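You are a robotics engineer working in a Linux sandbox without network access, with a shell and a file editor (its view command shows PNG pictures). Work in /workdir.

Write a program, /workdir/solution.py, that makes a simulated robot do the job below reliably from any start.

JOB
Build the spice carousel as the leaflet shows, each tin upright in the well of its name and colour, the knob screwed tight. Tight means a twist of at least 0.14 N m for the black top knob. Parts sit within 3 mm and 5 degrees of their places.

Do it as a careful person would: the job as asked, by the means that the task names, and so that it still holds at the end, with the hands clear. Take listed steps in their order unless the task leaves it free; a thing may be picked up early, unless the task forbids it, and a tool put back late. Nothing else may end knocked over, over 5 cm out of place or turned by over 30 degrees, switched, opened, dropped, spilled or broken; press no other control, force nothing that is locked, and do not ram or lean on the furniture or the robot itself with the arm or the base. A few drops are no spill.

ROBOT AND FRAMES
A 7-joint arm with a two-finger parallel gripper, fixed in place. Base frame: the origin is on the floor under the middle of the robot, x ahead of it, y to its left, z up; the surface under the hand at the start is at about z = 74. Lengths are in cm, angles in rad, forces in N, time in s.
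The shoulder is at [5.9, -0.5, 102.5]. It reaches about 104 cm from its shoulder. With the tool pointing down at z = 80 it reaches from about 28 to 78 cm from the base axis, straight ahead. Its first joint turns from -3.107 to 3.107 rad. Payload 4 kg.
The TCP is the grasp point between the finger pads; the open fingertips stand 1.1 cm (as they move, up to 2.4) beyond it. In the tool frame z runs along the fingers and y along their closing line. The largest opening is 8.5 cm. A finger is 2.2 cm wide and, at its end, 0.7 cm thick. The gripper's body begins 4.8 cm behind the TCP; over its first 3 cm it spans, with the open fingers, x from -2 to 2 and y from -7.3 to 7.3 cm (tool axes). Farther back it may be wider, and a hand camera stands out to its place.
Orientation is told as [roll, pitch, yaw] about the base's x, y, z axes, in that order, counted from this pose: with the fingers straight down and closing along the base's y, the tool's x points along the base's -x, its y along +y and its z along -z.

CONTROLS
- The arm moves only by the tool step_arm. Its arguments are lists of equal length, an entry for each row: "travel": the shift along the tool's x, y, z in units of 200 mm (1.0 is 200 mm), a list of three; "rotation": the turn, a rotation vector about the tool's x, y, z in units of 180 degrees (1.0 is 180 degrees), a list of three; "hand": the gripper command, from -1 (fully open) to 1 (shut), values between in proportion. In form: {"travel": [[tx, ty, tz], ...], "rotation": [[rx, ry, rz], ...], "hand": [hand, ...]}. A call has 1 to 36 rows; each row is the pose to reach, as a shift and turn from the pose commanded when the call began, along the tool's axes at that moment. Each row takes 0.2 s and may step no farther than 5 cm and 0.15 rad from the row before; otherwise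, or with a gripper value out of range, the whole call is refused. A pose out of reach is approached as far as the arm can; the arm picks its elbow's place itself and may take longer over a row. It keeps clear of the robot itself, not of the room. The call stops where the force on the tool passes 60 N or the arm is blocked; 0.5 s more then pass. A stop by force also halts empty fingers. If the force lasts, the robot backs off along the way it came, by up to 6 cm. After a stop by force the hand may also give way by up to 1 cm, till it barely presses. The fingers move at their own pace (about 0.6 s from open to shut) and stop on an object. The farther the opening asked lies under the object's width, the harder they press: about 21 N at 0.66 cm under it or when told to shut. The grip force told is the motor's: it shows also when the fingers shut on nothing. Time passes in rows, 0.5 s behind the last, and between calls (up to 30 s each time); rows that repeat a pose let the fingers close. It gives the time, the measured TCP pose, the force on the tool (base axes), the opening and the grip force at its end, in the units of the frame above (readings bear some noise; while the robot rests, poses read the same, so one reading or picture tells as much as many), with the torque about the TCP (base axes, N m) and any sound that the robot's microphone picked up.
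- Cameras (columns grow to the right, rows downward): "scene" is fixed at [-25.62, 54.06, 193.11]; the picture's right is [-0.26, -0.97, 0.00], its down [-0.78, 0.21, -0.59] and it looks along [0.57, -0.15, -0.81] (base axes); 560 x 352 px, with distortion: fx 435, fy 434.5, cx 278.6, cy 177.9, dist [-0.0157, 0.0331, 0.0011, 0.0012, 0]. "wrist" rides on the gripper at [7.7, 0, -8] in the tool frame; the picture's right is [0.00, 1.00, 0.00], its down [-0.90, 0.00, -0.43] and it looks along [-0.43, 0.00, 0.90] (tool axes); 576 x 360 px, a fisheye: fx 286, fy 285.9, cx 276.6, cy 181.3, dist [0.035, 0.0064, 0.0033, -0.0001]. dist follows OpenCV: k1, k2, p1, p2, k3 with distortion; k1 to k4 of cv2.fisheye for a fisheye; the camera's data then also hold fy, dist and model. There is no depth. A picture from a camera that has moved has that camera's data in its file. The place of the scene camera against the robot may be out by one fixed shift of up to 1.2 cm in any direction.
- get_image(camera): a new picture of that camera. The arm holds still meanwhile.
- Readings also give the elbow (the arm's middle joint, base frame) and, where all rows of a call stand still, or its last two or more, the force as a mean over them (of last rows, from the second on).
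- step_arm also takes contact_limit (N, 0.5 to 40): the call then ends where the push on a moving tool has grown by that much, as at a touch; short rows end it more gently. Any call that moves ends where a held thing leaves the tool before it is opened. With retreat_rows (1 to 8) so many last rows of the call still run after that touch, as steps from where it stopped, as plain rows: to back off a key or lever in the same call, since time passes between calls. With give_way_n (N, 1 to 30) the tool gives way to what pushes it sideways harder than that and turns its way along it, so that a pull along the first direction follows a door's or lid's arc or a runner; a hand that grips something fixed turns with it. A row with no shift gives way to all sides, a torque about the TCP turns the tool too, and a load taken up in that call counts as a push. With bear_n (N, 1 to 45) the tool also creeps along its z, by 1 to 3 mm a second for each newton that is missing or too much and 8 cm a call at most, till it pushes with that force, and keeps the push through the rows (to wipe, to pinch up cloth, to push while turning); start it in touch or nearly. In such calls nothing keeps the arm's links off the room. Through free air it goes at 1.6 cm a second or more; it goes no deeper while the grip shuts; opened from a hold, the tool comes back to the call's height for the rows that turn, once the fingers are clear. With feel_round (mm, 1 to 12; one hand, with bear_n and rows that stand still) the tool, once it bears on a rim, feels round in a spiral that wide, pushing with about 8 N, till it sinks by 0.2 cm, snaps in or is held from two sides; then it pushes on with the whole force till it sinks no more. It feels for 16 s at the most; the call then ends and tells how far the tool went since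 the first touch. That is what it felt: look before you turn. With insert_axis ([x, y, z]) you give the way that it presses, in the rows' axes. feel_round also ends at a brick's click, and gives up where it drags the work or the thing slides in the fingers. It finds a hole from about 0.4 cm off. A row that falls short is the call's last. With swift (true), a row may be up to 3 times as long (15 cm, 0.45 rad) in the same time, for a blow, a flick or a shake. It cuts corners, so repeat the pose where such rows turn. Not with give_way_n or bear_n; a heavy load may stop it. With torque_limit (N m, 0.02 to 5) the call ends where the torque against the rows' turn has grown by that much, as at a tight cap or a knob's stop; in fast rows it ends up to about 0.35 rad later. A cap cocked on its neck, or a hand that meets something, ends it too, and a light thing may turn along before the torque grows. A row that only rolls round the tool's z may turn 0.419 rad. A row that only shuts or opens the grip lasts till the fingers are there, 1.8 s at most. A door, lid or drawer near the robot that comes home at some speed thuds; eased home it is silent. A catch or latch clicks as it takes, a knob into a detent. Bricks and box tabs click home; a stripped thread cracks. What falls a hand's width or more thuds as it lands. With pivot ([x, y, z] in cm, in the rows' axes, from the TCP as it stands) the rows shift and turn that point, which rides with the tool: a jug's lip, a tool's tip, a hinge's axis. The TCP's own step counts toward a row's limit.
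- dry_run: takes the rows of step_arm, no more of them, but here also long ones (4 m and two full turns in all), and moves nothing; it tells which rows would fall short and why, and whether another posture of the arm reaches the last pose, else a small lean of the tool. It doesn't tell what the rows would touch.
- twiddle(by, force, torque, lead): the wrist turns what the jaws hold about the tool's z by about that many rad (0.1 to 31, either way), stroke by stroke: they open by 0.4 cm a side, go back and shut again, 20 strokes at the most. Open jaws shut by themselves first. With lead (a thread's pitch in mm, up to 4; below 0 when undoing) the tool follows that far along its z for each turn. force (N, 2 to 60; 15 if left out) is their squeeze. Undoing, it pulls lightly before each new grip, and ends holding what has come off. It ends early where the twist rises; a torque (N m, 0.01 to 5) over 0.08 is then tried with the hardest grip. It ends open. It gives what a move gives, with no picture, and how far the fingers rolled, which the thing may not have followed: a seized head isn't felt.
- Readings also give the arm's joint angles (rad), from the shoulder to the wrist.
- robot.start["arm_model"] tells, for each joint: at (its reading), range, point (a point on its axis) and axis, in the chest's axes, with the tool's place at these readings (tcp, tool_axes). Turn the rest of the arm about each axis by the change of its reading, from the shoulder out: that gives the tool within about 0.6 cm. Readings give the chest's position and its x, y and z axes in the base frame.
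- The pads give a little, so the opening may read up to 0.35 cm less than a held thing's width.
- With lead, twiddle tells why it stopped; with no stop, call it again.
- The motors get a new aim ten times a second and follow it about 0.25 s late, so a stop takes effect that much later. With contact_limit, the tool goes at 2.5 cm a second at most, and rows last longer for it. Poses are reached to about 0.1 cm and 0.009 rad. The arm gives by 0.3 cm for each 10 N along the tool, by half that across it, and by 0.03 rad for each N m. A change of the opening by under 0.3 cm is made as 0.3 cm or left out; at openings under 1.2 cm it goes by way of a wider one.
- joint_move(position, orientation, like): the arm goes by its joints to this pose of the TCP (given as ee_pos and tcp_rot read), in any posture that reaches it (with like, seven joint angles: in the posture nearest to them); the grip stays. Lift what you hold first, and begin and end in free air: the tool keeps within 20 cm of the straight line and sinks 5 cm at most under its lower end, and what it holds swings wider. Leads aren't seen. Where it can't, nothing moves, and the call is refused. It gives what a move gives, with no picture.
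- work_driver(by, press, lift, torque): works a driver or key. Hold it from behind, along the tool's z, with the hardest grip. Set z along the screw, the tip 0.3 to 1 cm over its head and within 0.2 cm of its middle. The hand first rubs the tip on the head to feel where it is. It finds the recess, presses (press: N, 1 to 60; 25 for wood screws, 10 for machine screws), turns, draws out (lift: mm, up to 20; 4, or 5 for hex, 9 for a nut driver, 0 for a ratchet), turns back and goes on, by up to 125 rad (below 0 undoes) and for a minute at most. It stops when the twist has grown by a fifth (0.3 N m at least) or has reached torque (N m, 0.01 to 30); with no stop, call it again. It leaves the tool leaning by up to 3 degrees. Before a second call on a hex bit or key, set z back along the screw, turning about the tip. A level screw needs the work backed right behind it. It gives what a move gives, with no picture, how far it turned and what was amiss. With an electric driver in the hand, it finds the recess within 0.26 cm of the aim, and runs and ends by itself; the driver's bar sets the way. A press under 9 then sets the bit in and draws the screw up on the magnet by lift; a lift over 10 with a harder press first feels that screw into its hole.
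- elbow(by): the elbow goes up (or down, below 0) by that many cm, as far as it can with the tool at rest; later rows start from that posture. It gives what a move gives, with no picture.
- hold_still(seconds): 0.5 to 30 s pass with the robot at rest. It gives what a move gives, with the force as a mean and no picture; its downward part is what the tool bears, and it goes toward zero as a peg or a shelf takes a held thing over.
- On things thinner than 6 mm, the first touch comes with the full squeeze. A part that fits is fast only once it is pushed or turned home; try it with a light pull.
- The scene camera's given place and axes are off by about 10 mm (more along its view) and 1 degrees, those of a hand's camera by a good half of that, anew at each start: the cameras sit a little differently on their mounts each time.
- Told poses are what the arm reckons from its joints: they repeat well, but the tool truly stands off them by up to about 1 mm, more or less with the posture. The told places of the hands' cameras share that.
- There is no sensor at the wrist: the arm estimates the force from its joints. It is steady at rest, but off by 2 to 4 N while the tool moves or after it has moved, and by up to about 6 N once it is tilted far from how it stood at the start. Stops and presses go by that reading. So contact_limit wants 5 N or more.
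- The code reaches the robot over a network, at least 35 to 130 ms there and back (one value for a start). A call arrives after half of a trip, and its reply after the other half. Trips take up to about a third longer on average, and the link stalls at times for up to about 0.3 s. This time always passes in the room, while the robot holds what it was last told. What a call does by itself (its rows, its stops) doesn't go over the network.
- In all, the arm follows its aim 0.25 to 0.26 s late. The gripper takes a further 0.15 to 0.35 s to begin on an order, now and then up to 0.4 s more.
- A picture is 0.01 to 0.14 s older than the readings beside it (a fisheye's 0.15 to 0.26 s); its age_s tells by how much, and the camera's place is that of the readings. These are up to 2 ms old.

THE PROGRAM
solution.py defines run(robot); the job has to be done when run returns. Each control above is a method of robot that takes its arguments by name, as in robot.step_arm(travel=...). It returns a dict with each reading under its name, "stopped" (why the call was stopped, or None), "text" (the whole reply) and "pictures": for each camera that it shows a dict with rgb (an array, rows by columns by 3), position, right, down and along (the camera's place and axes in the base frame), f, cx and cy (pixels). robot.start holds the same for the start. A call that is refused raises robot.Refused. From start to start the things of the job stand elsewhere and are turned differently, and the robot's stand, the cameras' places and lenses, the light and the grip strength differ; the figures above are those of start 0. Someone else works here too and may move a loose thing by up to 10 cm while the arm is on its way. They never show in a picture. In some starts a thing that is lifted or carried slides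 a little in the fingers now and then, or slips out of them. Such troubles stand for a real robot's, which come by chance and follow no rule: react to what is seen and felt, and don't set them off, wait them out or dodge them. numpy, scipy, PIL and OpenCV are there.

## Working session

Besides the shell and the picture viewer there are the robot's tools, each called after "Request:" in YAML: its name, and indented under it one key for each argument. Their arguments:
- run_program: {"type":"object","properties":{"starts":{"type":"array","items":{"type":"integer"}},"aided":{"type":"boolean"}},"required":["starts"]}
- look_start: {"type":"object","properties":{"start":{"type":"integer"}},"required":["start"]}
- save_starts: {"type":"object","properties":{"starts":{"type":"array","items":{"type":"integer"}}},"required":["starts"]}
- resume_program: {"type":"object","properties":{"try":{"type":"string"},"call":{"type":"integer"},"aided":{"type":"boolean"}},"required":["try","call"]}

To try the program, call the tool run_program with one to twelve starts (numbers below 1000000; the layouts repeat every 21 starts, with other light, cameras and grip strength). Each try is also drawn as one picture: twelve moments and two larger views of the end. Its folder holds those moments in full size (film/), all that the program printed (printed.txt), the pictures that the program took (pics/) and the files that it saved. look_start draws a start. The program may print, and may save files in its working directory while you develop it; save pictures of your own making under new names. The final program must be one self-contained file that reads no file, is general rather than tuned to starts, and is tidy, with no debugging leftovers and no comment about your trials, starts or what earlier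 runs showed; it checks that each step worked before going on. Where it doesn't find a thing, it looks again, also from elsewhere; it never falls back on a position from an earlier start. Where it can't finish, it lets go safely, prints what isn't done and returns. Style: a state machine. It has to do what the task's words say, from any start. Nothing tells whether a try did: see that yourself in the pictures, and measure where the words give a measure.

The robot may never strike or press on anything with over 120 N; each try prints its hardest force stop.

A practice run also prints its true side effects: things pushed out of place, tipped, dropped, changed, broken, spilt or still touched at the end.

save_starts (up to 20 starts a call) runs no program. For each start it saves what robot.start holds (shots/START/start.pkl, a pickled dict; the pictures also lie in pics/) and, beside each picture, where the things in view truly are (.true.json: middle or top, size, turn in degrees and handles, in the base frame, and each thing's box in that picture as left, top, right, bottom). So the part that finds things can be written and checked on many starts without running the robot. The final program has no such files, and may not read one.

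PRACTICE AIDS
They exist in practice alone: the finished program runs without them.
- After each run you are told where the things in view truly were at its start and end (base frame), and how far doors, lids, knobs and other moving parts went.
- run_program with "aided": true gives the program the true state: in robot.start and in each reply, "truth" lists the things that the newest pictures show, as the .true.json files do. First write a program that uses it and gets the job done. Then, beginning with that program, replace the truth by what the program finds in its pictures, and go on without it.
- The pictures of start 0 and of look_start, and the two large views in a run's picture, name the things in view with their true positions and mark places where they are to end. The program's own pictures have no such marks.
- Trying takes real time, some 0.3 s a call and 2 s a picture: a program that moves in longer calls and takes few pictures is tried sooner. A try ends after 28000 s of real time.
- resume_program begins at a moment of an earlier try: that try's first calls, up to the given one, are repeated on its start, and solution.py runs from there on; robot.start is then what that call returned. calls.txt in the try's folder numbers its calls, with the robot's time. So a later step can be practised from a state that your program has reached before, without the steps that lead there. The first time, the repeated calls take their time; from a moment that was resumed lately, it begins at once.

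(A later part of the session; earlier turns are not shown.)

View /workdir/v/all0.png

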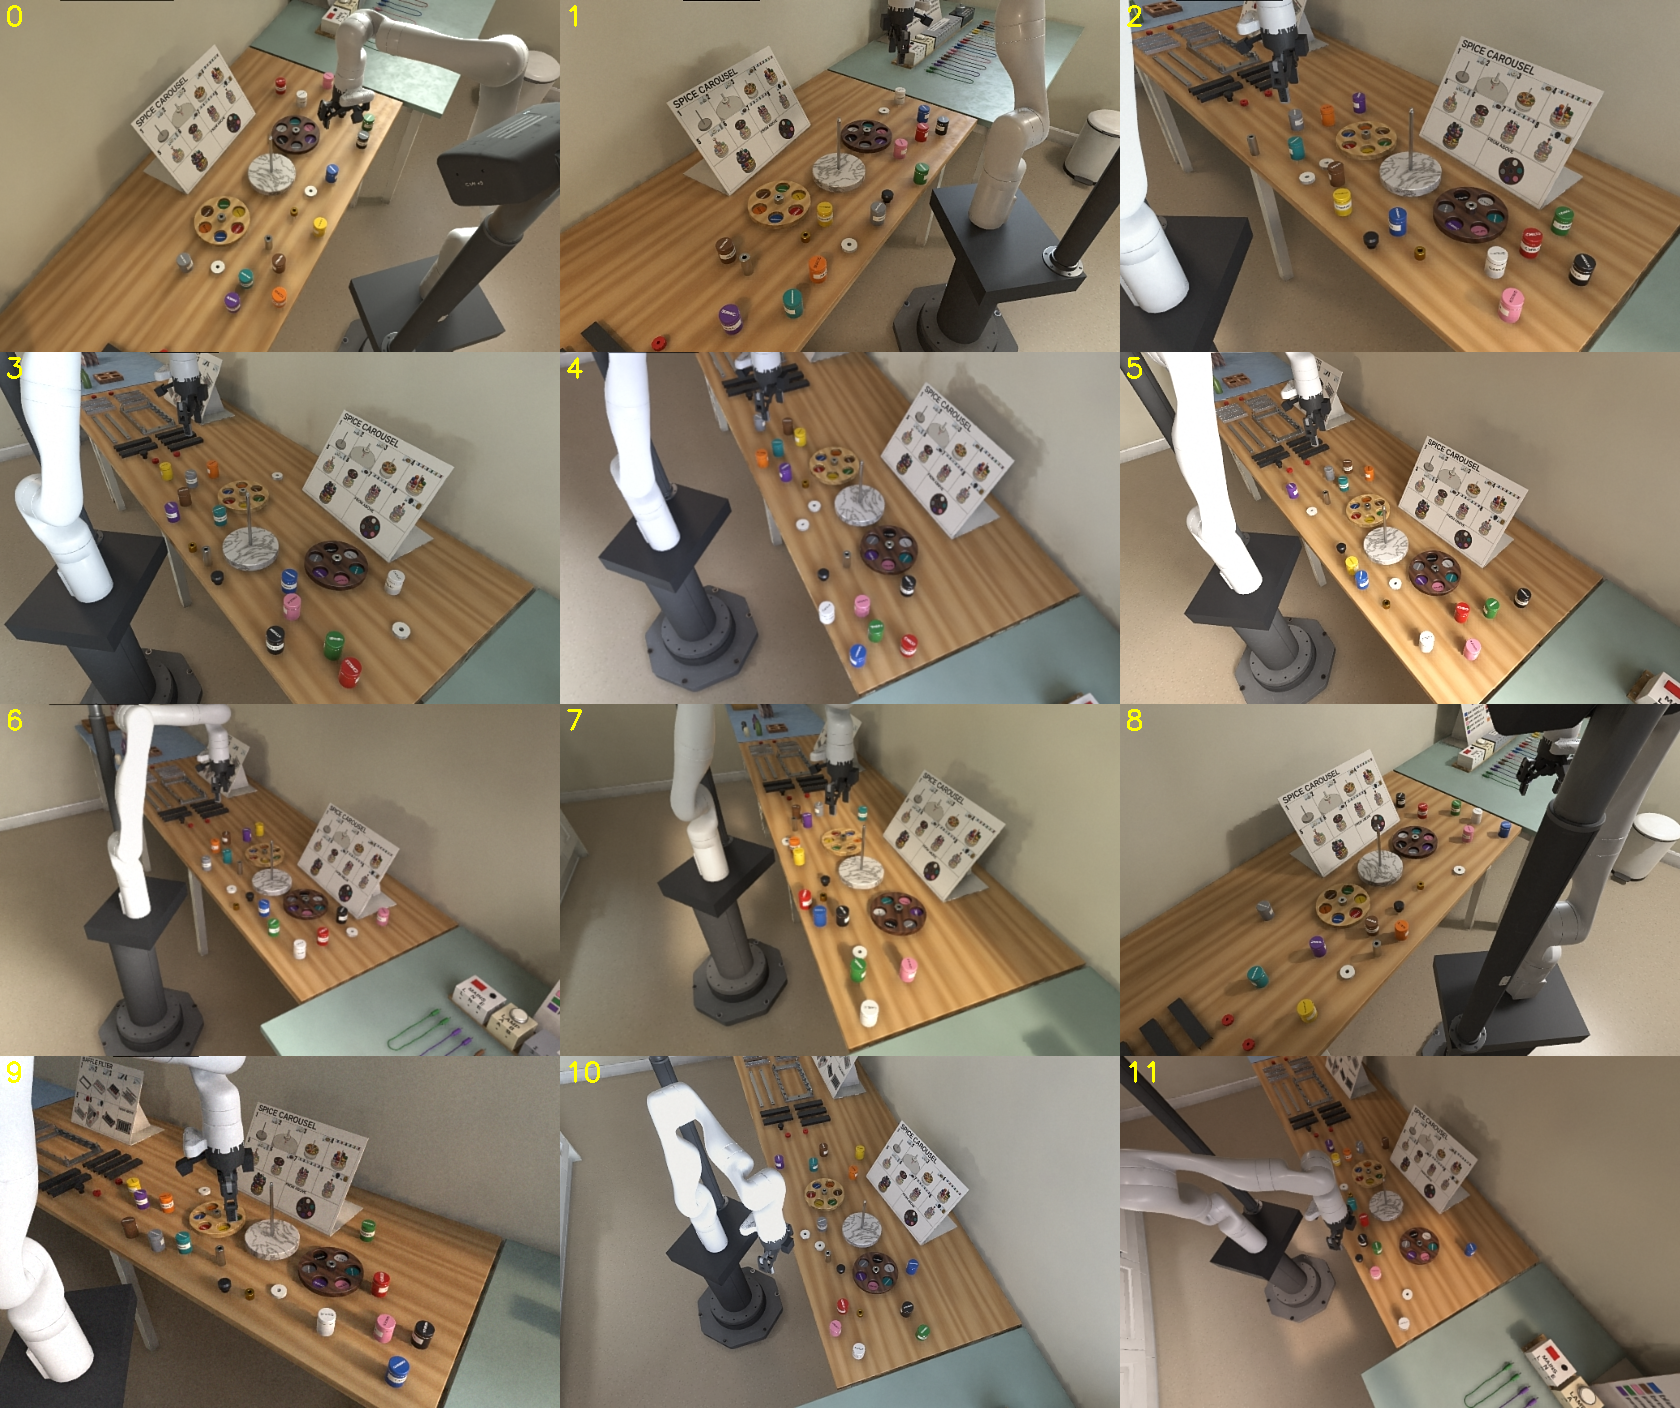

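View /workdir/v/all1.png

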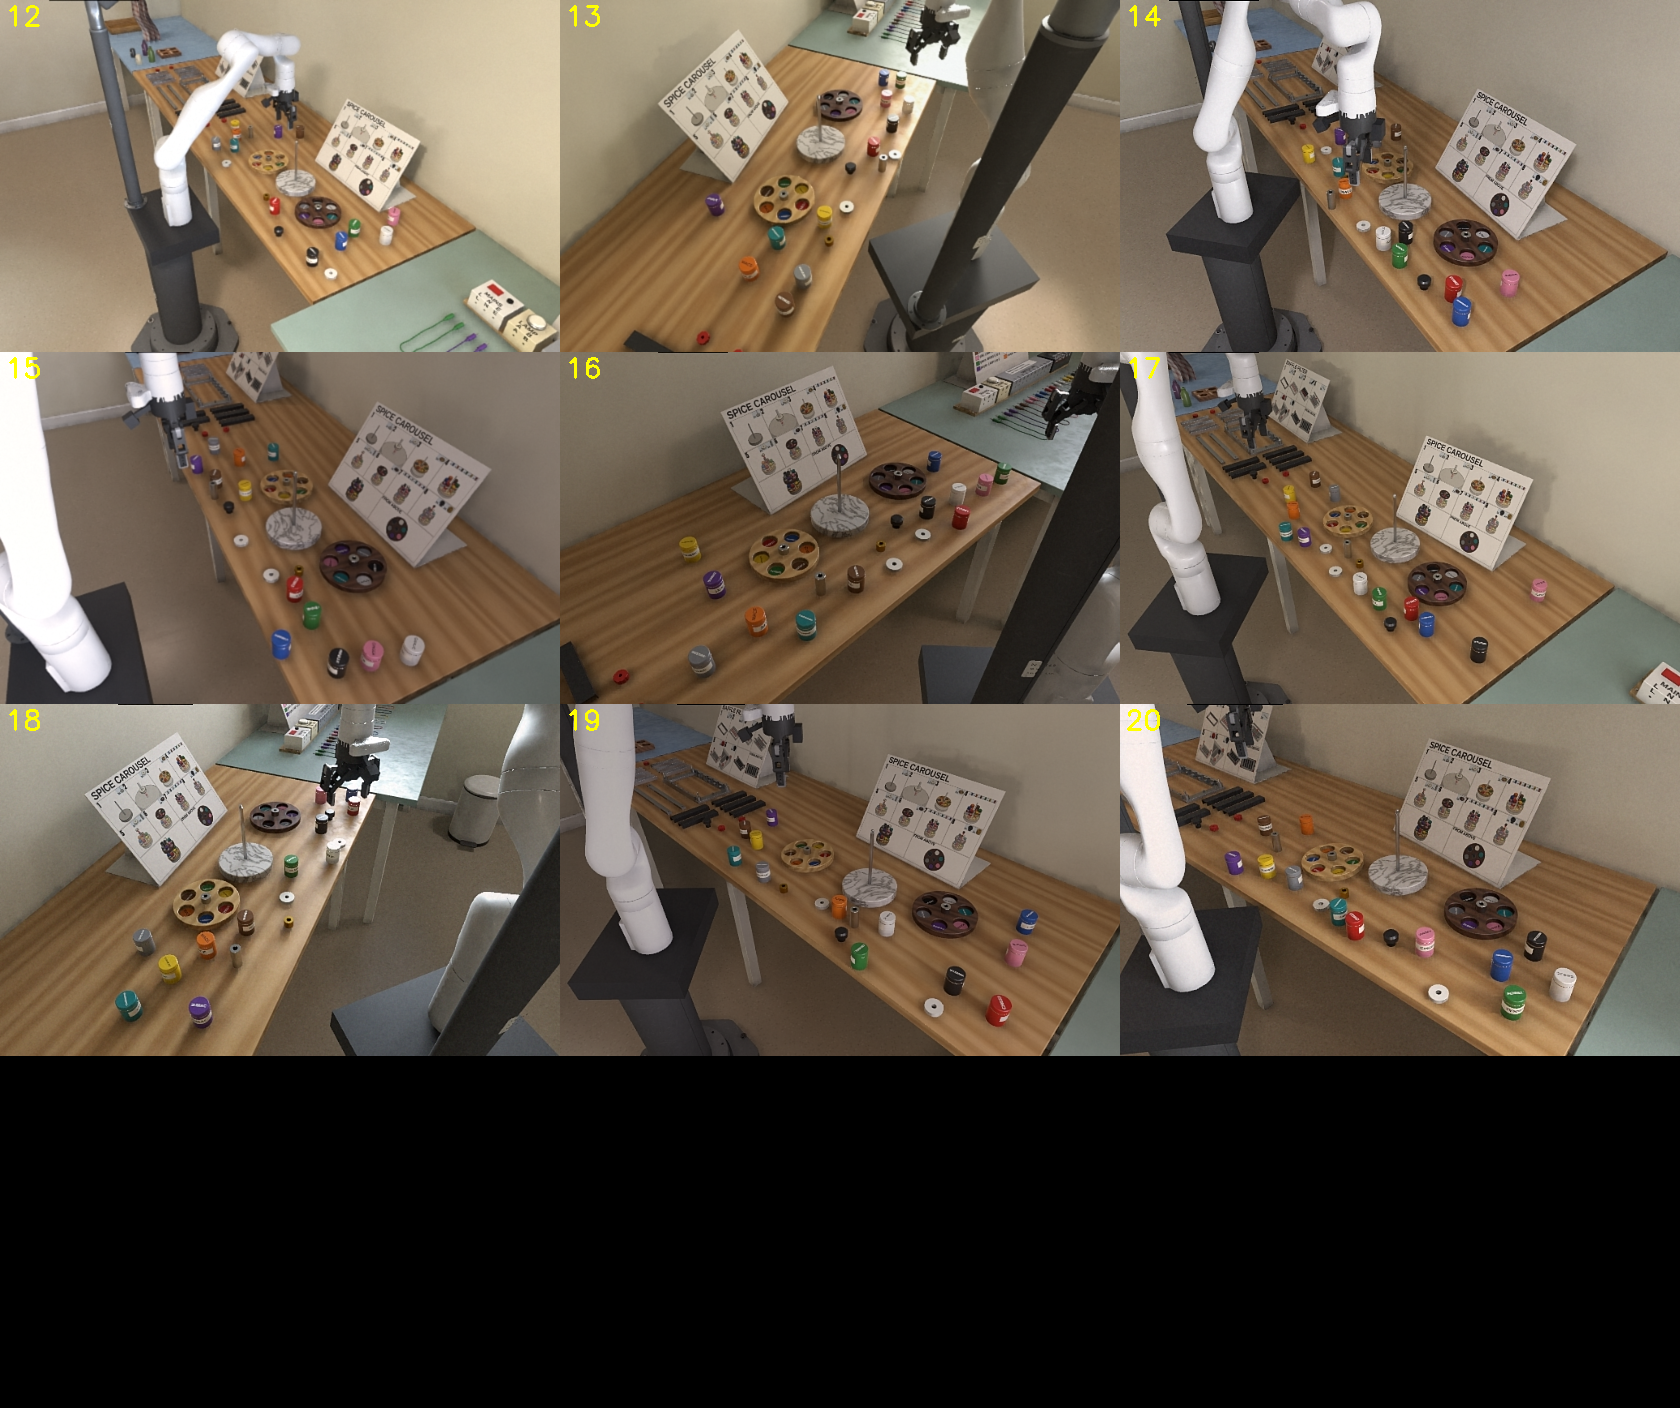

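```bash
cd /workdir; python3 -c "
import json,numpy as np,collections
sz=collections.defaultdict(set)
for i in range(21):
    T={}
    for c in ['scene','wrist']:
        for t in json.load(open(f'shots/{i}/pics/000_{c}.true.json'))['things']:
            T[(t['name'],tuple(t['centre']))]=t
            sz[t['name']].add((tuple(t['size']),tuple(t['foot_top_z']),tuple(sorted(t.keys()))))
    L=list(T.values())
    f=[t for t in L if t['name']=='carousel foot'][0]
    r=[(np.hypot(*t['centre'][:2]),np.degrees(np.arctan2(t['centre'][1],t['centre'][0])),t['name']) for t in L]
    g=lambda n:[t['centre'][:2] for t in L if t['name'].startswith(n)]
    print(i,len(L),'foot',f['centre'][:2],f['yaw'],'pale',g('pale'),'dark',g('dark'),'rmin %.0f rmax %.0f amin %.0f amax %.0f'%(min(r)[0],max(r)[0],min(a for _,a,_ in r),max(a for _,a,_ in r)))
for k,v in sz.items(): print(k,[x[:2] for x in v], {x[2] for x in v} if len(list(v)[0][2])!=7 else '')
"
```

```text
0 16 foot [58.1, 34.0] 145.0 pale [[45.2, 53.6]] dark [[72.9, 20.9]] rmin 42 rmax 99 amin -5 amax 72
1 16 foot [42.4, -23.9] -48.0 pale [[60.9, -13.7]] dark [[29.8, -41.3]] rmin 25 rmax 75 amin -85 amax 17
2 16 foot [54.5, 37.7] -39.0 pale [[41.7, 53.2]] dark [[68.6, 23.3]] rmin 45 rmax 91 amin -2 amax 72
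3 16 foot [43.3, 19.8] -40.0 pale [[35.6, 44.9]] dark [[67.7, 17.2]] rmin 34 rmax 83 amin -12 amax 85
4 16 foot [58.2, 33.3] 48.0 pale [[43.8, 48.1]] dark [[72.1, 19.8]] rmin 45 rmax 86 amin -12 amax 80
5 16 foot [49.7, 19.8] 136.0 pale [[40.1, 37.3]] dark [[67.5, 10.0]] rmin 39 rmax 95 amin -13 amax 81
6 16 foot [50.8, 29.0] -44.0 pale [[42.5, 49.0]] dark [[66.8, 18.5]] rmin 39 rmax 97 amin -7 amax 68
7 16 foot [53.4, 22.3] -45.0 pale [[39.2, 37.5]] dark [[71.3, 9.3]] rmin 33 rmax 81 amin -19 amax 76
8 16 foot [51.9, 35.1] 130.0 pale [[36.8, 48.1]] dark [[65.0, 21.0]] rmin 39 rmax 93 amin -12 amax 87
9 16 foot [55.2, 31.6] 33.0 pale [[40.0, 44.9]] dark [[68.6, 16.3]] rmin 41 rmax 88 amin -12 amax 79
10 16 foot [55.8, 31.7] -34.0 pale [[33.5, 41.5]] dark [[68.6, 16.3]] rmin 41 rmax 93 amin -11 amax 82
11 16 foot [56.2, 34.1] -48.0 pale [[41.7, 50.9]] dark [[76.2, 17.9]] rmin 50 rmax 100 amin -11 amax 76
12 16 foot [54.3, -2.8] -96.0 pale [[52.5, 17.1]] dark [[52.1, -22.8]] rmin 41 rmax 83 amin -50 amax 47
13 16 foot [54.7, 21.9] -42.0 pale [[36.9, 39.2]] dark [[72.2, 8.5]] rmin 36 rmax 81 amin -14 amax 82
14 16 foot [53.9, 15.8] -56.0 pale [[43.8, 33.9]] dark [[73.7, 1.8]] rmin 37 rmax 87 amin -18 amax 66
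15 16 foot [64.1, 20.9] 176.0 pale [[71.3, 40.8]] dark [[71.8, 1.5]] rmin 46 rmax 96 amin -22 amax 53
16 16 foot [55.7, 40.2] -37.0 pale [[40.3, 53.4]] dark [[73.2, 23.4]] rmin 46 rmax 86 amin -6 amax 82
17 16 foot [56.7, 31.6] -42.0 pale [[38.6, 43.5]] dark [[71.3, 15.5]] rmin 38 rmax 101 amin -6 amax 76
18 16 foot [68.0, 23.2] -50.0 pale [[55.9, 38.0]] dark [[87.5, 6.2]] rmin 53 rmax 93 amin -15 amax 62
19 16 foot [62.5, 20.0] -55.0 pale [[43.3, 37.8]] dark [[82.1, 8.7]] rmin 40 rmax 102 amin -15 amax 68
20 16 foot [52.5, 29.5] -46.0 pale [[34.8, 38.6]] dark [[70.5, 11.7]] rmin 38 rmax 81 amin -14 amax 78
carousel foot [((16.0, 16.0, 20.6), (74.0, 94.6))] 
chilli tin [((4.0, 4.0, 5.5), (74.0, 79.5)), ((4.0, 4.0, 5.5), (74.0, 79.5))] 
turmeric tin [((4.0, 4.0, 5.5), (74.0, 79.5)), ((4.0, 4.0, 5.5), (74.0, 79.5))] 
fennel tin [((4.0, 4.0, 5.5), (74.0, 79.5)), ((4.0, 4.0, 5.5), (74.0, 79.5))] 
nutmeg tin [((4.0, 4.0, 5.5), (74.0, 79.5)), ((4.0, 4.0, 5.5), (74.0, 79.5))] 
mace tin [((4.0, 4.0, 5.5), (74.0, 79.5)), ((4.0, 4.0, 5.5), (74.0, 79.5))] 
caraway tin [((4.0, 4.0, 5.5), (74.0, 79.5)), ((4.0, 4.0, 5.5), (74.0, 79.5))] 
pale wooden turntable [((17.4, 17.4, 3.6), (74.0, 77.6))] 
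white bearing ring [((4.0, 4.0, 1.0), (74.0, 75.0)), ((4.0, 4.0, 1.0), (74.0, 75.0))] 
sumac tin [((4.0, 4.0, 5.5), (74.0, 79.5)), ((4.0, 4.0, 5.5), (74.0, 79.5))] 
ginger tin [((4.0, 4.0, 5.5), (74.0, 79.5)), ((4.0, 4.0, 5.5), (74.0, 79.5))] 
cardamom tin [((4.0, 4.0, 5.5), (74.0, 79.5)), ((4.0, 4.0, 5.5), (74.0, 79.5))] 
garlic tin [((4.0, 4.0, 5.5), (74.0, 79.5)), ((4.0, 4.0, 5.5), (74.0, 79.5))] 
nigella tin [((4.0, 4.0, 5.5), (74.0, 79.5)), ((4.0, 4.0, 5.5), (74.0, 79.5))] 
mustard tin [((4.0, 4.0, 5.5), (74.0, 79.5)), ((4.0, 4.0, 5.5), (74.0, 79.5))] 
dark wooden turntable [((17.4, 17.4, 3.6), (74.0, 77.6))] 
```

```bash
cd /workdir; mkdir -p dev; cat > dev/base.py <<'EOF'
import numpy as np, cv2, pickle
from scipy.spatial.transform import Rotation as Rot
R0 = np.diag([-1., 1., -1.])
def rpy2R(rpy): return Rot.from_euler('xyz', rpy).as_matrix() @ R0
def R2rpy(R): return Rot.from_matrix(R @ R0.T).as_euler('xyz')
def unit(v):
    v=np.asarray(v,float); return v/np.linalg.norm(v)
def toolR(yaw, lean=0.):
    """fingers down, camera on the near side, fingers leaning away from the robot by lean"""
    return Rot.from_euler('z', yaw).as_matrix() @ Rot.from_euler('y', -lean).as_matrix() @ R0
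def ray(pic, uv):
    uv=np.asarray(uv,float).reshape(-1,1,2)
    K=np.array([[pic['f'],0,pic['cx']],[0,pic['fy'],pic['cy']],[0,0,1.]])
    d=np.asarray(pic['dist'],float)
    n=(cv2.fisheye.undistortPoints(uv,K,d) if pic['model']=='fisheye' else cv2.undistortPoints(uv,K,d)).reshape(-1,2)
    v=n[:,:1]*np.array(pic['right'])+n[:,1:]*np.array(pic['down'])+np.array(pic['along'])
    return v/np.linalg.norm(v,axis=1,keepdims=True)
def hit(pic,uv,z):
    v=ray(pic,uv); p=np.array(pic['position'])
    return p+v*((z-p[2])/v[:,2:])
def project(pic,P):
    P=np.asarray(P,float); d=P-np.array(pic['position'])
    x,y,z=d@np.array(pic['right']),d@np.array(pic['down']),d@np.array(pic['along'])
    k=pic['dist']
    if pic['model']=='fisheye':
        r=np.hypot(x,y)+1e-9; t=np.arctan2(r,z); t2=t*t
        s=t*(1+t2*(k[0]+t2*(k[1]+t2*(k[2]+t2*k[3]))))/r
        a,b=x*s,y*s
    else:
        x,y=x/z,y/z; r2=x*x+y*y; s=1+r2*(k[0]+r2*(k[1]+r2*k[4]))
        a=x*s+2*k[2]*x*y+k[3]*(r2+2*x*x); b=y*s+k[2]*(r2+2*y*y)+2*k[3]*x*y
    return np.stack([a*pic['f']+pic['cx'],b*pic['fy']+pic['cy']],-1)
CAM=np.array([7.7,0,-8.]); 
class Arm:
    def __init__(s,robot):
        s.r=robot; s.last=robot.start; s.hand=-1.; s.sync(); s.log=[]
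    def sync(s):
        s.p=np.array(s.last['ee_pos'],float); s.R=rpy2R(s.last['tcp_rot'])
    def go(s,p=None,R=None,hand=None,step=4.,ang=.12,hold=0,**kw):
        p=s.p if p is None else np.array(p,float); R=s.R if R is None else R
        if hand is not None: s.hand=hand
        while True:
            d=s.R.T@(p-s.p); w=Rot.from_matrix(s.R.T@R).as_rotvec()
            n=max(1,int(np.ceil(max(np.linalg.norm(d)/step,np.linalg.norm(w)/ang))))
            m=min(n,36-hold); f=list(np.arange(1,m+1)/n); f+=f[-1:]*hold
            o=s.r.step_arm(travel=[(d*t/20).tolist() for t in f],rotation=[(w*t/np.pi).tolist() for t in f],hand=[s.hand]*len(f),**kw)
            s.last=o
            s.p=s.p+s.R@d*f[-1]; s.R=s.R@Rot.from_rotvec(w*f[-1]).as_matrix()
            e=np.array(o['ee_pos'])-s.p; er=Rot.from_matrix(rpy2R(o['tcp_rot'])@s.R.T).as_rotvec()
            print('go',np.round(s.p,2),'err',np.round(e,2),np.round(er,4),'F',o['force'],'M',o['moment'],'gap',o['finger_gap'],o['finger_force'],'q',o['joint angles'],'t',o['clock'],o['stopped'],list(o.get('pictures',{})))
            if o['stopped'] or np.linalg.norm(e)>1.0:
                print(o['text']); s.sync(); return o
            if m==n: return o
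    def snap(s,cam='wrist',tag=''):
        o=s.r.get_image(camera=cam); pic=o['pictures'][cam]
        s.log.append((tag,{k:v for k,v in o.items() if k!='pictures'},pic))
        return pic
    def save(s): pickle.dump(s.log,open('log.pkl','wb'))
    def look(s,eye,target):
        a=unit(np.array(target,float)-eye); right=unit(np.cross([0,0,1.],a)) if abs(a[2])<.999 else np.array([0,1.,0])
        down=np.cross(a,right)
        Ct=np.array([[0,1,0],[-.9023,0,-.4311],[-.4311,0,.9023]]).T
        R=np.stack([right,down,a],1)@Ct.T
        R=Rot.from_matrix(R).as_matrix()
        return np.array(eye)-R@CAM,R
EOF
python3 -c "
import sys;sys.path.insert(0,'dev')
from base import *
for i,pts in [(0,[(562/3,581/3),(766/3,342/3)])]:
    s=pickle.load(open(f'shots/{i}/start.pkl','rb'));p=s['pictures']['scene']
    print(hit(p,pts,74))
    print(hit(s['pictures']['wrist'],[(1640/3,500/3),(1228/3,835/3)],74))
    for z in (95,100,105): print(hit(p,[(393/3,371/3),(644/3,134/3)],z))
s=pickle.load(open(f'shots/13/start.pkl','rb'));p=s['pictures']['scene']
print(hit(p,[(733-560,181),(788-560,104)],74))
for z in (95,100,105): print(hit(p,[(659-560,96),(739-560,30)],z))
"

```

```text
[[60.19531614 62.46471402 74.        ]
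 [90.11975079 32.39640465 74.        ]]
[[58.67390053 62.5716011  74.        ]
 [81.37547206 38.39570722 74.        ]]
[[ 75.62724406  74.2443368   95.        ]
 [107.56348614  42.52923659  95.        ]]
[[ 70.46736005  73.21567831 100.        ]
 [100.77602889  43.11688125 100.        ]]
[[ 65.30747604  72.18701983 105.        ]
 [ 93.98857164  43.7045259  105.        ]]
[[50.13768095 52.46566359 74.        ]
 [80.55302273 26.7893218  74.        ]]
[[ 69.66784743  65.11016347  95.        ]
 [100.55750445  36.86085049  95.        ]]
[[ 61.66870884  63.58715622 100.        ]
 [ 89.9374888   37.73469653 100.        ]]
[[ 53.66957024  62.06414897 105.        ]
 [ 79.31747315  38.60854258 105.        ]]
```

```bash
cd /workdir; cat > dev/exp1.py <<'EOF'
def run(robot):
    A=Arm(robot)
    c=np.array([74,47.5,74.]); u=unit([1,-1,0]); n=unit([1,1,0]); up=unit(n*15+np.array([0,0,26.]))
    A.go(A.p+[0,0,8])
    for row,(s,el,dist) in enumerate([(23,35,15),(14.5,42,15.5),(5.5,55,19)]):
        for x in ([-15.5,-5.2,5.2,15.5] if row%2 else [15.5,5.2,-5.2,-15.5]):
            t=c+u*x+up*s
            a=n*np.cos(np.radians(el))-np.array([0,0,np.sin(np.radians(el))])
            t=t+up*1.5
            p,R=A.look(t-a*dist,t)
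            print(p)
            A.go(p,R,hold=2)
            A.snap('wrist',f'r{row}x{x}')
    A.snap('scene')
    A.go(A.p+[0,0,15])
    A.save()
EOF
cat dev/base.py dev/exp1.py > solution.py
```

```text
(no output)
```

Request:
run_program:
  starts: [0]

```text
start 0: the program ran to its end; ended at 18 s after 27 calls; force stops 0; side effects: none; picture: runs/003_start0/film.png
truly, at the start (base frame, cm): carousel foot middle [58.1, 34.0, 84.3], turned 145.0 degrees; chilli tin middle [96.8, 19.7, 76.7], turned -91.0 degrees; turmeric tin middle [33.6, 25.5, 76.7], turned 142.0 degrees; fennel tin middle [69.6, -5.5, 76.7], turned -53.0 degrees; nutmeg tin middle [25.6, 40.6, 76.7], turned 128.0 degrees; mace tin middle [15.8, 43.3, 76.7], turned -147.0 degrees; caraway tin middle [51.6, 15.0, 76.7], turned 19.0 degrees; pale wooden turntable middle [45.2, 53.6, 75.8], turned -47.0 degrees; white bearing ring middle [30.3, 58.0, 74.5], turned 40.0 degrees; sumac tin middle [17.9, 56.0, 76.7], turned -131.0 degrees; ginger tin middle [94.4, 1.1, 76.7], turned 32.0 degrees; cardamom tin middle [23.6, 50.9, 76.7], turned -140.0 degrees; garlic tin middle [87.7, 14.1, 76.7], turned -67.0 degrees; nigella tin middle [62.4, -0.4, 76.7], turned -138.0 degrees; mustard tin middle [33.2, 66.9, 76.7], turned 21.0 degrees; dark wooden turntable middle [72.9, 20.9, 75.8], turned -44.0 degrees
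truly, at the end (base frame, cm): carousel foot middle [58.1, 34.0, 84.3], turned 145.0 degrees; chilli tin middle [96.8, 19.7, 76.7], turned -91.0 degrees; turmeric tin middle [33.6, 25.5, 76.7], turned 142.0 degrees; fennel tin middle [69.6, -5.5, 76.7], turned -53.0 degrees; nutmeg tin middle [25.6, 40.6, 76.7], turned 128.0 degrees; mace tin middle [15.8, 43.3, 76.7], turned -147.0 degrees; caraway tin middle [51.6, 15.0, 76.7], turned 19.0 degrees; pale wooden turntable middle [45.2, 53.6, 75.8], turned -47.0 degrees; white bearing ring middle [30.3, 58.0, 74.5], turned 40.0 degrees; sumac tin middle [17.9, 56.0, 76.7], turned -131.0 degrees; ginger tin middle [94.4, 1.1, 76.7], turned 32.0 degrees; cardamom tin middle [23.6, 50.9, 76.7], turned -140.0 degrees; garlic tin middle [87.7, 14.1, 76.7], turned -67.0 degrees; mustard tin middle [33.2, 66.9, 76.7], turned 21.0 degrees; dark wooden turntable middle [72.9, 20.9, 75.8], turned -44.0 degrees; white bearing ring middle [48.1, 23.4, 74.5], turned -119.0 degrees
s at the shoulder); short by 3.1 cm and 0.07 rad)
joints allow a turn about the tool's z of: [6.109, 0.0]
chest position: [0.01, 0.01, 102.48]
chest axes: [[1.0, 0.0, 0.0], [0.0, 1.0, 0.0], [0.0, 0.0, 1.0]]
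[71.39116595 52.24507647 89.00193768]
go [71.39 52.25 89.  ] err [  1.8  -10.97  10.89] [ 0.1387 -0.1224 -0.2144] F [-0.1, 0.3, -0.1] M [0.09, 0.03, -0.13] gap 8.53 0.0 q [0.496, 1.236, -1.883, 0.141, 1.827, 1.597, 3.068] t 16.3 None []
clock: 16.3
ee_pos: [73.19, 41.28, 99.89]
tcp_rot: [0.033, -0.347, 0.562]
force: [-0.1, 0.3, -0.1]
moment: [0.09, 0.03, -0.13]
finger_gap: 8.53
finger_force: 0.0
joint angles: [0.496, 1.236, -1.883, 0.141, 1.827, 1.597, 3.068]
elbow: [41.4, 17.61, 116.89]
out of reach, approached as far as the arm can: row 1 (row 1: joint 7 at its end (1 is at the shoulder); short by 2.2 cm and 0.052 rad)
joints allow a turn about the tool's z of: [6.109, 0.0]
chest position: [0.01, 0.01, 102.48]
chest axes: [[1.0, 0.0, 0.0], [0.0, 1.0, 0.0], [0.0, 0.0, 1.0]]
[64.1079661  59.52827632 89.00193768]
go [64.11 59.53 89.  ] err [  8.17 -16.6    9.74] [ 0.1308 -0.1207 -0.1973] F [0.4, 0.2, 0.2] M [0.12, 0.2, -0.14] gap 8.53 0.0 q [0.51, 1.253, -1.869, 0.173, 1.82, 1.592, 3.044] t 17.2 None []
clock: 17.2
ee_pos: [72.28, 42.93, 98.74]
tcp_rot: [0.026, -0.341, 0.581]
force: [0.4, 0.2, 0.2]
moment: [0.12, 0.2, -0.14]
finger_gap: 8.53
finger_force: 0.0
joint angles: [0.51, 1.253, -1.869, 0.173, 1.82, 1.592, 3.044]
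elbow: [41.41, 18.2, 116.2]
out of reach, approached as far as the arm can: row 1 (row 1: joint 7 at its end (1 is at the shoulder); short by 1.7 cm and 0.017 rad)
joints allow a turn about the tool's z of: [6.109, 0.0]
chest position: [0.01, 0.01, 102.48]
chest axes: [[1.0, 0.0, 0.0], [0.0, 1.0, 0.0], [0.0, 0.0, 1.0]]
go [ 72.28  42.93 113.74] err [ -0.17  -0.03 -14.32] [0. 0. 0.] F [-1.0, 0.0, -0.5] M [0.12, -0.05, -0.1] gap 8.53 0.1 q [0.524, 1.241, -1.864, 0.14, 1.817, 1.597, 3.061] t 18.1 None []
clock: 18.1
ee_pos: [72.11, 42.9, 99.42]
tcp_rot: [0.026, -0.341, 0.581]
force: [-1.0, 0.0, -0.5]
moment: [0.12, -0.05, -0.1]
finger_gap: 8.53
finger_force: 0.1
joint angles: [0.524, 1.241, -1.864, 0.14, 1.817, 1.597, 3.061]
elbow: [41.01, 18.61, 116.69]
out of reach, approached as far as the arm can: row 1 (row 1: joint 7 at its end (1 is at the shoulder); short by 3.0 cm and 0.0 rad)
joints allow a turn about the tool's z of: [6.109, 0.0]
chest position: [0.01, 0.01, 102.48]
chest axes: [[1.0, 0.0, 0.0], [0.0, 1.0, 0.0], [0.0, 0.0, 1.0]]
```

```bash
cd /workdir; ls runs/003_start0 runs/003_start0/pics | head -50; grep -E '^go|out of' runs/003_start0/printed.txt | cut -c1-260 | head -14; head -c 600 runs/003_start0/calls.txt; python3 -c "
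import pickle,cv2,numpy as np
L=pickle.load(open('runs/003_start0/log.pkl','rb'))
ims=[p['rgb'][::-1,::-1,::-1] for t,o,p in L[:12]]
cv2.imwrite('v/a.png',np.vstack([np.hstack(ims[r*3:r*3+3]) for r in range(2)]))
"
```

```text
runs/003_start0:
calls.txt
film
film.png
log.pkl
pics
printed.txt
solution.py

runs/003_start0/pics:
000_scene.json
000_scene.png
000_wrist.json
000_wrist.png
004_wrist.json
004_wrist.png
006_wrist.json
006_wrist.png
008_wrist.json
008_wrist.png
010_wrist.json
010_wrist.png
013_wrist.json
013_wrist.png
015_wrist.json
015_wrist.png
017_wrist.json
017_wrist.png
019_wrist.json
019_wrist.png
021_wrist.json
021_wrist.png
023_wrist.json
023_wrist.png
026_wrist.json
026_wrist.png
028_wrist.json
028_wrist.png
029_scene.json
029_scene.png
go [ 52.56  14.03 109.  ] err [ 0.02 -0.05  0.01] [ 0.002 -0.002  0.   ] F [0.2, -0.3, -1.3] M [0.25, 0.14, -0.09] gap 8.53 0.2 q [-0.161, 0.538, -0.841, 1.162, 0.393, 1.593, 2.55] t 0.9 None []
go [ 92.45  44.03 100.65] err [-18.26 -13.67   3.79] [-0.0932  0.2177 -0.3546] F [-0.7, 0.1, 0.7] M [0.01, -0.05, -0.16] gap 8.53 0.1 q [0.337, 1.121, -1.286, 0.159, 1.196, 1.684, 3.049] t 5.0 None []
out of reach, approached as far as the arm can: row 8 (row 8: joint 7 at its end (1 is at the shoulder); short by 3.7 cm and 0.07 rad)
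go [ 85.17  51.31 100.65] err [-10.78 -20.76   3.69] [-0.0884  0.2174 -0.3456] F [-0.1, 0.4, -0.3] M [0.07, 0.21, -0.07] gap 8.53 0.1 q [0.351, 1.141, -1.546, 0.129, 1.456, 1.703, 3.065] t 7.0 None []
out of reach, approached as far as the arm can: row 1 (row 1: joint 7 at its end (1 is at the shoulder); short by 3.6 cm and 0.07 rad)
go [ 77.81  58.67 100.65] err [ -3.38 -26.45   3.47] [-0.0822  0.205  -0.3296] F [-0.7, 0.0, 0.8] M [0.1, 0.1, -0.07] gap 8.53 0.1 q [0.401, 1.162, -1.953, 0.087, 1.88, 1.707, 3.081] t 8.9 None []
out of reach, approached as far as the arm can: row 1 (row 1: joint 7 at its end (1 is at the shoulder); short by 2.0 cm and 0.035 rad)
go [ 70.53  65.95 100.65] err [  3.33 -29.92   3.05] [-0.0726  0.1758 -0.2894] F [-0.7, 0.7, 0.7] M [-0.11, 0.02, -0.23] gap 8.53 0.0 q [0.454, 1.171, -1.925, 0.086, 1.862, 1.665, 3.077] t 9.9 None []
out of reach, approached as far as the arm can: row 2 (row 2: joint 7 at its end (1 is at the shoulder); short by 3.7 cm and 0.035 rad)
go [67.74 63.16 93.78] err [  5.15 -23.     8.37] [ 0.0055  0.0622 -0.2511] F [0.5, 0.3, 0.0] M [-0.03, 0.22, -0.22] gap 8.53 0.2 q [0.503, 1.197, -1.899, 0.096, 1.843, 1.625, 3.061] t 11.0 None []
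out of reach, approached as far as the arm can: row 2 (row 2: joint 7 at its end (1 is at the shoulder); short by 2.9 cm and 0.035 rad)
go [75.02 55.88 93.78] err [ -2.07 -15.31   8.04] [ 0.0045  0.0554 -0.2428] F [-0.1, 0.7, -1.0] M [-0.07, -0.07, -0.09] gap 8.53 0.1 q [0.497, 1.206, -1.895, 0.122, 1.841, 1.618, 3.053] t 12.0 None []
out of reach, approached as far as the arm can: row 1 (row 1: joint 7 at its end (1 is at the shoulder); short by 3.0 cm and 0.035 rad)
go [82.38 48.52 93.78] err [-9.33 -7.8   7.89] [ 0.0045  0.0554 -0.2428] F [0.4, 0.0, -0.1] M [0.13, 0.13, -0.12] gap 8.53 0.0 q [0.513, 1.204, -1.89, 0.089, 1.843, 1.611, 3.068] t 12.9 None []
1 0.9 s step_arm
2 5.0 s step_arm
3 5.1 s get_image
4 7.0 s step_arm
5 7.0 s get_image
6 8.9 s step_arm
7 8.9 s get_image
8 9.9 s step_arm
9 10.0 s get_image
10 11.0 s step_arm
11 11.1 s get_image
12 12.0 s step_arm
13 12.1 s get_image
14 12.9 s step_arm
15 12.9 s get_image
16 13.8 s step_arm
17 13.8 s get_image
18 14.6 s step_arm
19 14.7 s get_image
20 15.5 s step_arm
21 15.6 s get_image
22 16.3 s step_arm
23 16.4 s get_image
24 17.2 s step_arm
25 17.2 s get_image
26 17.3 s get_image
27 18.1 s step_arm
```

View /workdir/v/a.png

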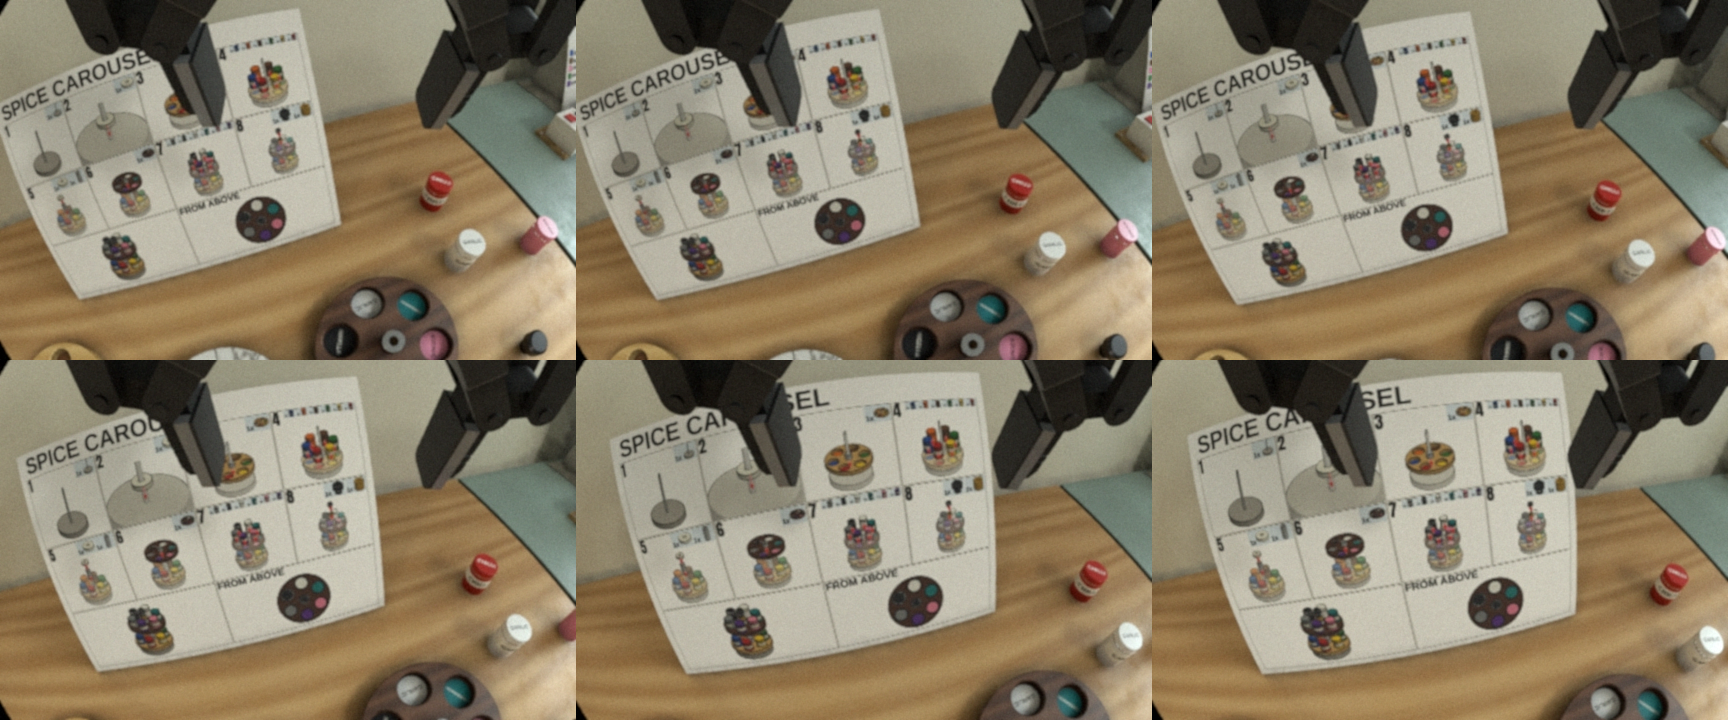

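```bash
cd /workdir; cat > dev/kin.py <<'EOF'
class Kin:
    def __init__(s,start):
        m=start['arm_model']; s.q0=np.array(m['at']); s.lim=np.array(m['range'])
        o=np.array(start['chest position']); s.pt=np.array(m['point'])+o
        s.ax=np.array([unit(a) for a in m['axis']]); s.tcp=np.array(m['tcp'])+o
        s.R=rpy2R(start['tcp_rot'])
    def fk(s,q):
        R=np.eye(3); t=np.zeros(3); P=[];Ax=[]
        Rs=Rot.from_rotvec(s.ax*(np.asarray(q)-s.q0)[:,None]).as_matrix()
        for i in range(7):
            P.append(R@s.pt[i]+t); Ax.append(R@s.ax[i])
            t=t+R@(s.pt[i]-Rs[i]@s.pt[i]); R=R@Rs[i]
        return R@s.tcp+t,R@s.R,np.array(P),np.array(Ax)
    def ik(s,p,R,q=None):
        if q is None:
            w=p-R[:,2]*31; az=np.arctan2(w[1],w[0]-6)
            q=np.array([az,.6,0,1.3,0,1.2,0.])
            _,Rq,_,ax=s.fk(q); v=Rq.T@R
            q[6]=np.arctan2(v[1,0]-v[0,1],v[0,0]+v[1,1])*np.sign(ax[6]@Rq[:,2])
        q=np.array(q,float); W=np.array([1,1,.05,1,1,1,1])
        for it in range(60):
            pp,RR,P,ax=s.fk(q)
            e=np.r_[(p-pp)/30,Rot.from_matrix(R@RR.T).as_rotvec()]
            if np.abs(e).max()<1e-3: return q
            J=np.vstack([np.cross(ax,pp-P).T/30,ax.T])
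            dq=W*(J.T@np.linalg.solve((J*W)@J.T+1e-3*np.eye(6),e))
            q=np.clip(q+dq*min(1,.4/np.abs(dq).max()),s.lim[:,0]+.05,s.lim[:,1]-.05)
        return None
EOF
cat > /tmp/t.py <<'EOF'
exec(open('dev/base.py').read()); exec(open('dev/kin.py').read())
s=pickle.load(open('shots/0/start.pkl','rb')); K=Kin(s)
np.set_printoptions(precision=2,suppress=True)
print(K.fk(np.zeros(7)))
for i in (1,8,13):
    t=pickle.load(open(f'shots/{i}/start.pkl','rb')); print(K.fk(t['joint angles'])[0],t['ee_pos'])
Z=Rot.from_euler('z',np.pi).as_matrix()
for z in (76,82,90,98,104,110):
  for lean in (0,10,20,30,40,50,60,70):
    ok=[r for r in range(10,110,1) if K.ik(np.array([6+r,0,z]),toolR(0,np.radians(lean))@Z) is not None]
    print(z,lean,ok[0],ok[-1],end=' | ')
  print()
print(K.ik(np.array([60,0,80]),toolR(0,0)@Z))
p=pickle.load(open('shots/1/start.pkl','rb'))['pictures']['scene']
print(hit(p,[(729-560,194),(807-560,113)],74), hit(p,[(667-560,101),(767-560,45)],100))
p=pickle.load(open('shots/12/start.pkl','rb'))['pictures']['scene']
print(hit(p,[(316,160),(385,210)],74), hit(p,[(347,99),(419,146)],100))
EOF
python3 /tmp/t.py
```

```text
(array([  6.  ,   0.15, 206.95]), array([[-1.,  0., -0.],
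       [-0., -1.,  0.],
       [-0.,  0.,  1.]]), array([[  6.01,   0.01,  89.64],
       [  6.01,  -0.53, 102.48],
       [  6.01,  -1.17, 123.52],
       [  6.  ,  -0.53, 144.56],
       [  6.  ,   0.11, 165.4 ],
       [  6.  ,   0.13, 176.  ],
       [  6.  ,   0.14, 192.74]]), array([[ 0.,  0.,  1.],
       [ 0.,  1.,  0.],
       [ 0.,  0., -1.],
       [ 0.,  1.,  0.],
       [ 0.,  0., -1.],
       [ 0.,  1., -0.],
       [ 0., -0., -1.]]))
[ 21.06 -44.41 101.8 ] [21.06, -44.42, 101.78]
[ 44.99  -9.63 109.05] [44.97, -9.67, 109.08]
[ 50.05 -10.15 102.32] [50.0, -10.11, 102.29]
76 0 26 73 | 76 10 31 78 | 76 20 37 84 | 76 30 42 88 | 76 40 46 93 | 76 50 49 96 | 76 60 51 99 | 76 70 50 100 | 
82 0 24 72 | 82 10 30 78 | 82 20 35 83 | 82 30 41 88 | 82 40 46 93 | 82 50 50 97 | 82 60 53 100 | 82 70 53 101 | 
90 0 19 71 | 90 10 24 76 | 90 20 31 82 | 90 30 38 87 | 90 40 44 92 | 90 50 49 96 | 90 60 53 100 | 90 70 55 102 | 
98 0 10 68 | 98 10 10 74 | 98 20 19 79 | 98 30 29 85 | 98 40 38 90 | 98 50 45 95 | 98 60 51 99 | 98 70 55 102 | 
104 0 10 65 | 104 10 10 71 | 104 20 10 77 | 104 30 10 83 | 104 40 11 88 | 104 50 39 94 | 104 60 47 98 | 104 70 52 101 | 
110 0 10 62 | 110 10 10 68 | 110 20 11 74 | 110 30 16 80 | 110 40 20 86 | 110 50 22 91 | 110 60 39 96 | 110 70 48 100 | 
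[-0.    0.8   0.    1.48  0.    0.85  0.  ]
[[ 75.42 -16.69  74.  ]
 [ 48.81 -54.23  74.  ]] [[ 86.1  -25.99 100.  ]
 [ 59.98 -55.37 100.  ]]
[[ 74.53   8.98  74.  ]
 [ 77.36 -33.61  74.  ]] [[ 88.65   8.85 100.  ]
 [ 86.83 -35.43 100.  ]]
```

```bash
cd /workdir; cat > dev/exp1.py <<'EOF'
def run(robot):
    A=Arm(robot); K=Kin(robot.start)
    c=np.array([76,-12.3,74.]); u=unit([.03,-1,0]); n=unit([1,.03,0]); up=unit(n*12+np.array([0,0,26.]))
    first=True
    for row,(s,el,dist) in enumerate([(22,28,14),(13.5,32,14),(5.,50,17)]):
        for x in ([15.5,5.2,-5.2,-15.5] if row%2 else [-15.5,-5.2,5.2,15.5]):
            if row==2 and abs(x)<10: continue
            if row==2: x*=.66
            t=c+u*x+up*s
            a=n*np.cos(np.radians(el))-np.array([0,0,np.sin(np.radians(el))])
            eye=t-a*dist
            p,R=A.look(eye,t)
            R=Rot.from_rotvec(a*0.55).as_matrix()@R; p=eye-R@CAM
            q=K.ik(p,R)
            print(p,q)
            if q is None: continue
            if first:
                A.go(A.p+[0,0,10])
                A.last=robot.joint_move(position=(p+[-5,0,5]).tolist(),orientation=R2rpy(R).tolist(),like=q.tolist()); print(A.last['text']); A.sync(); first=False
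            A.go(p,R,hold=2)
            A.snap('wrist',f'r{row}x{x}')
    A.go(A.p+[-5,0,10])
    A.save()
EOF
cat dev/base.py dev/kin.py dev/exp1.py > solution.py
```

```text
(no output)
```

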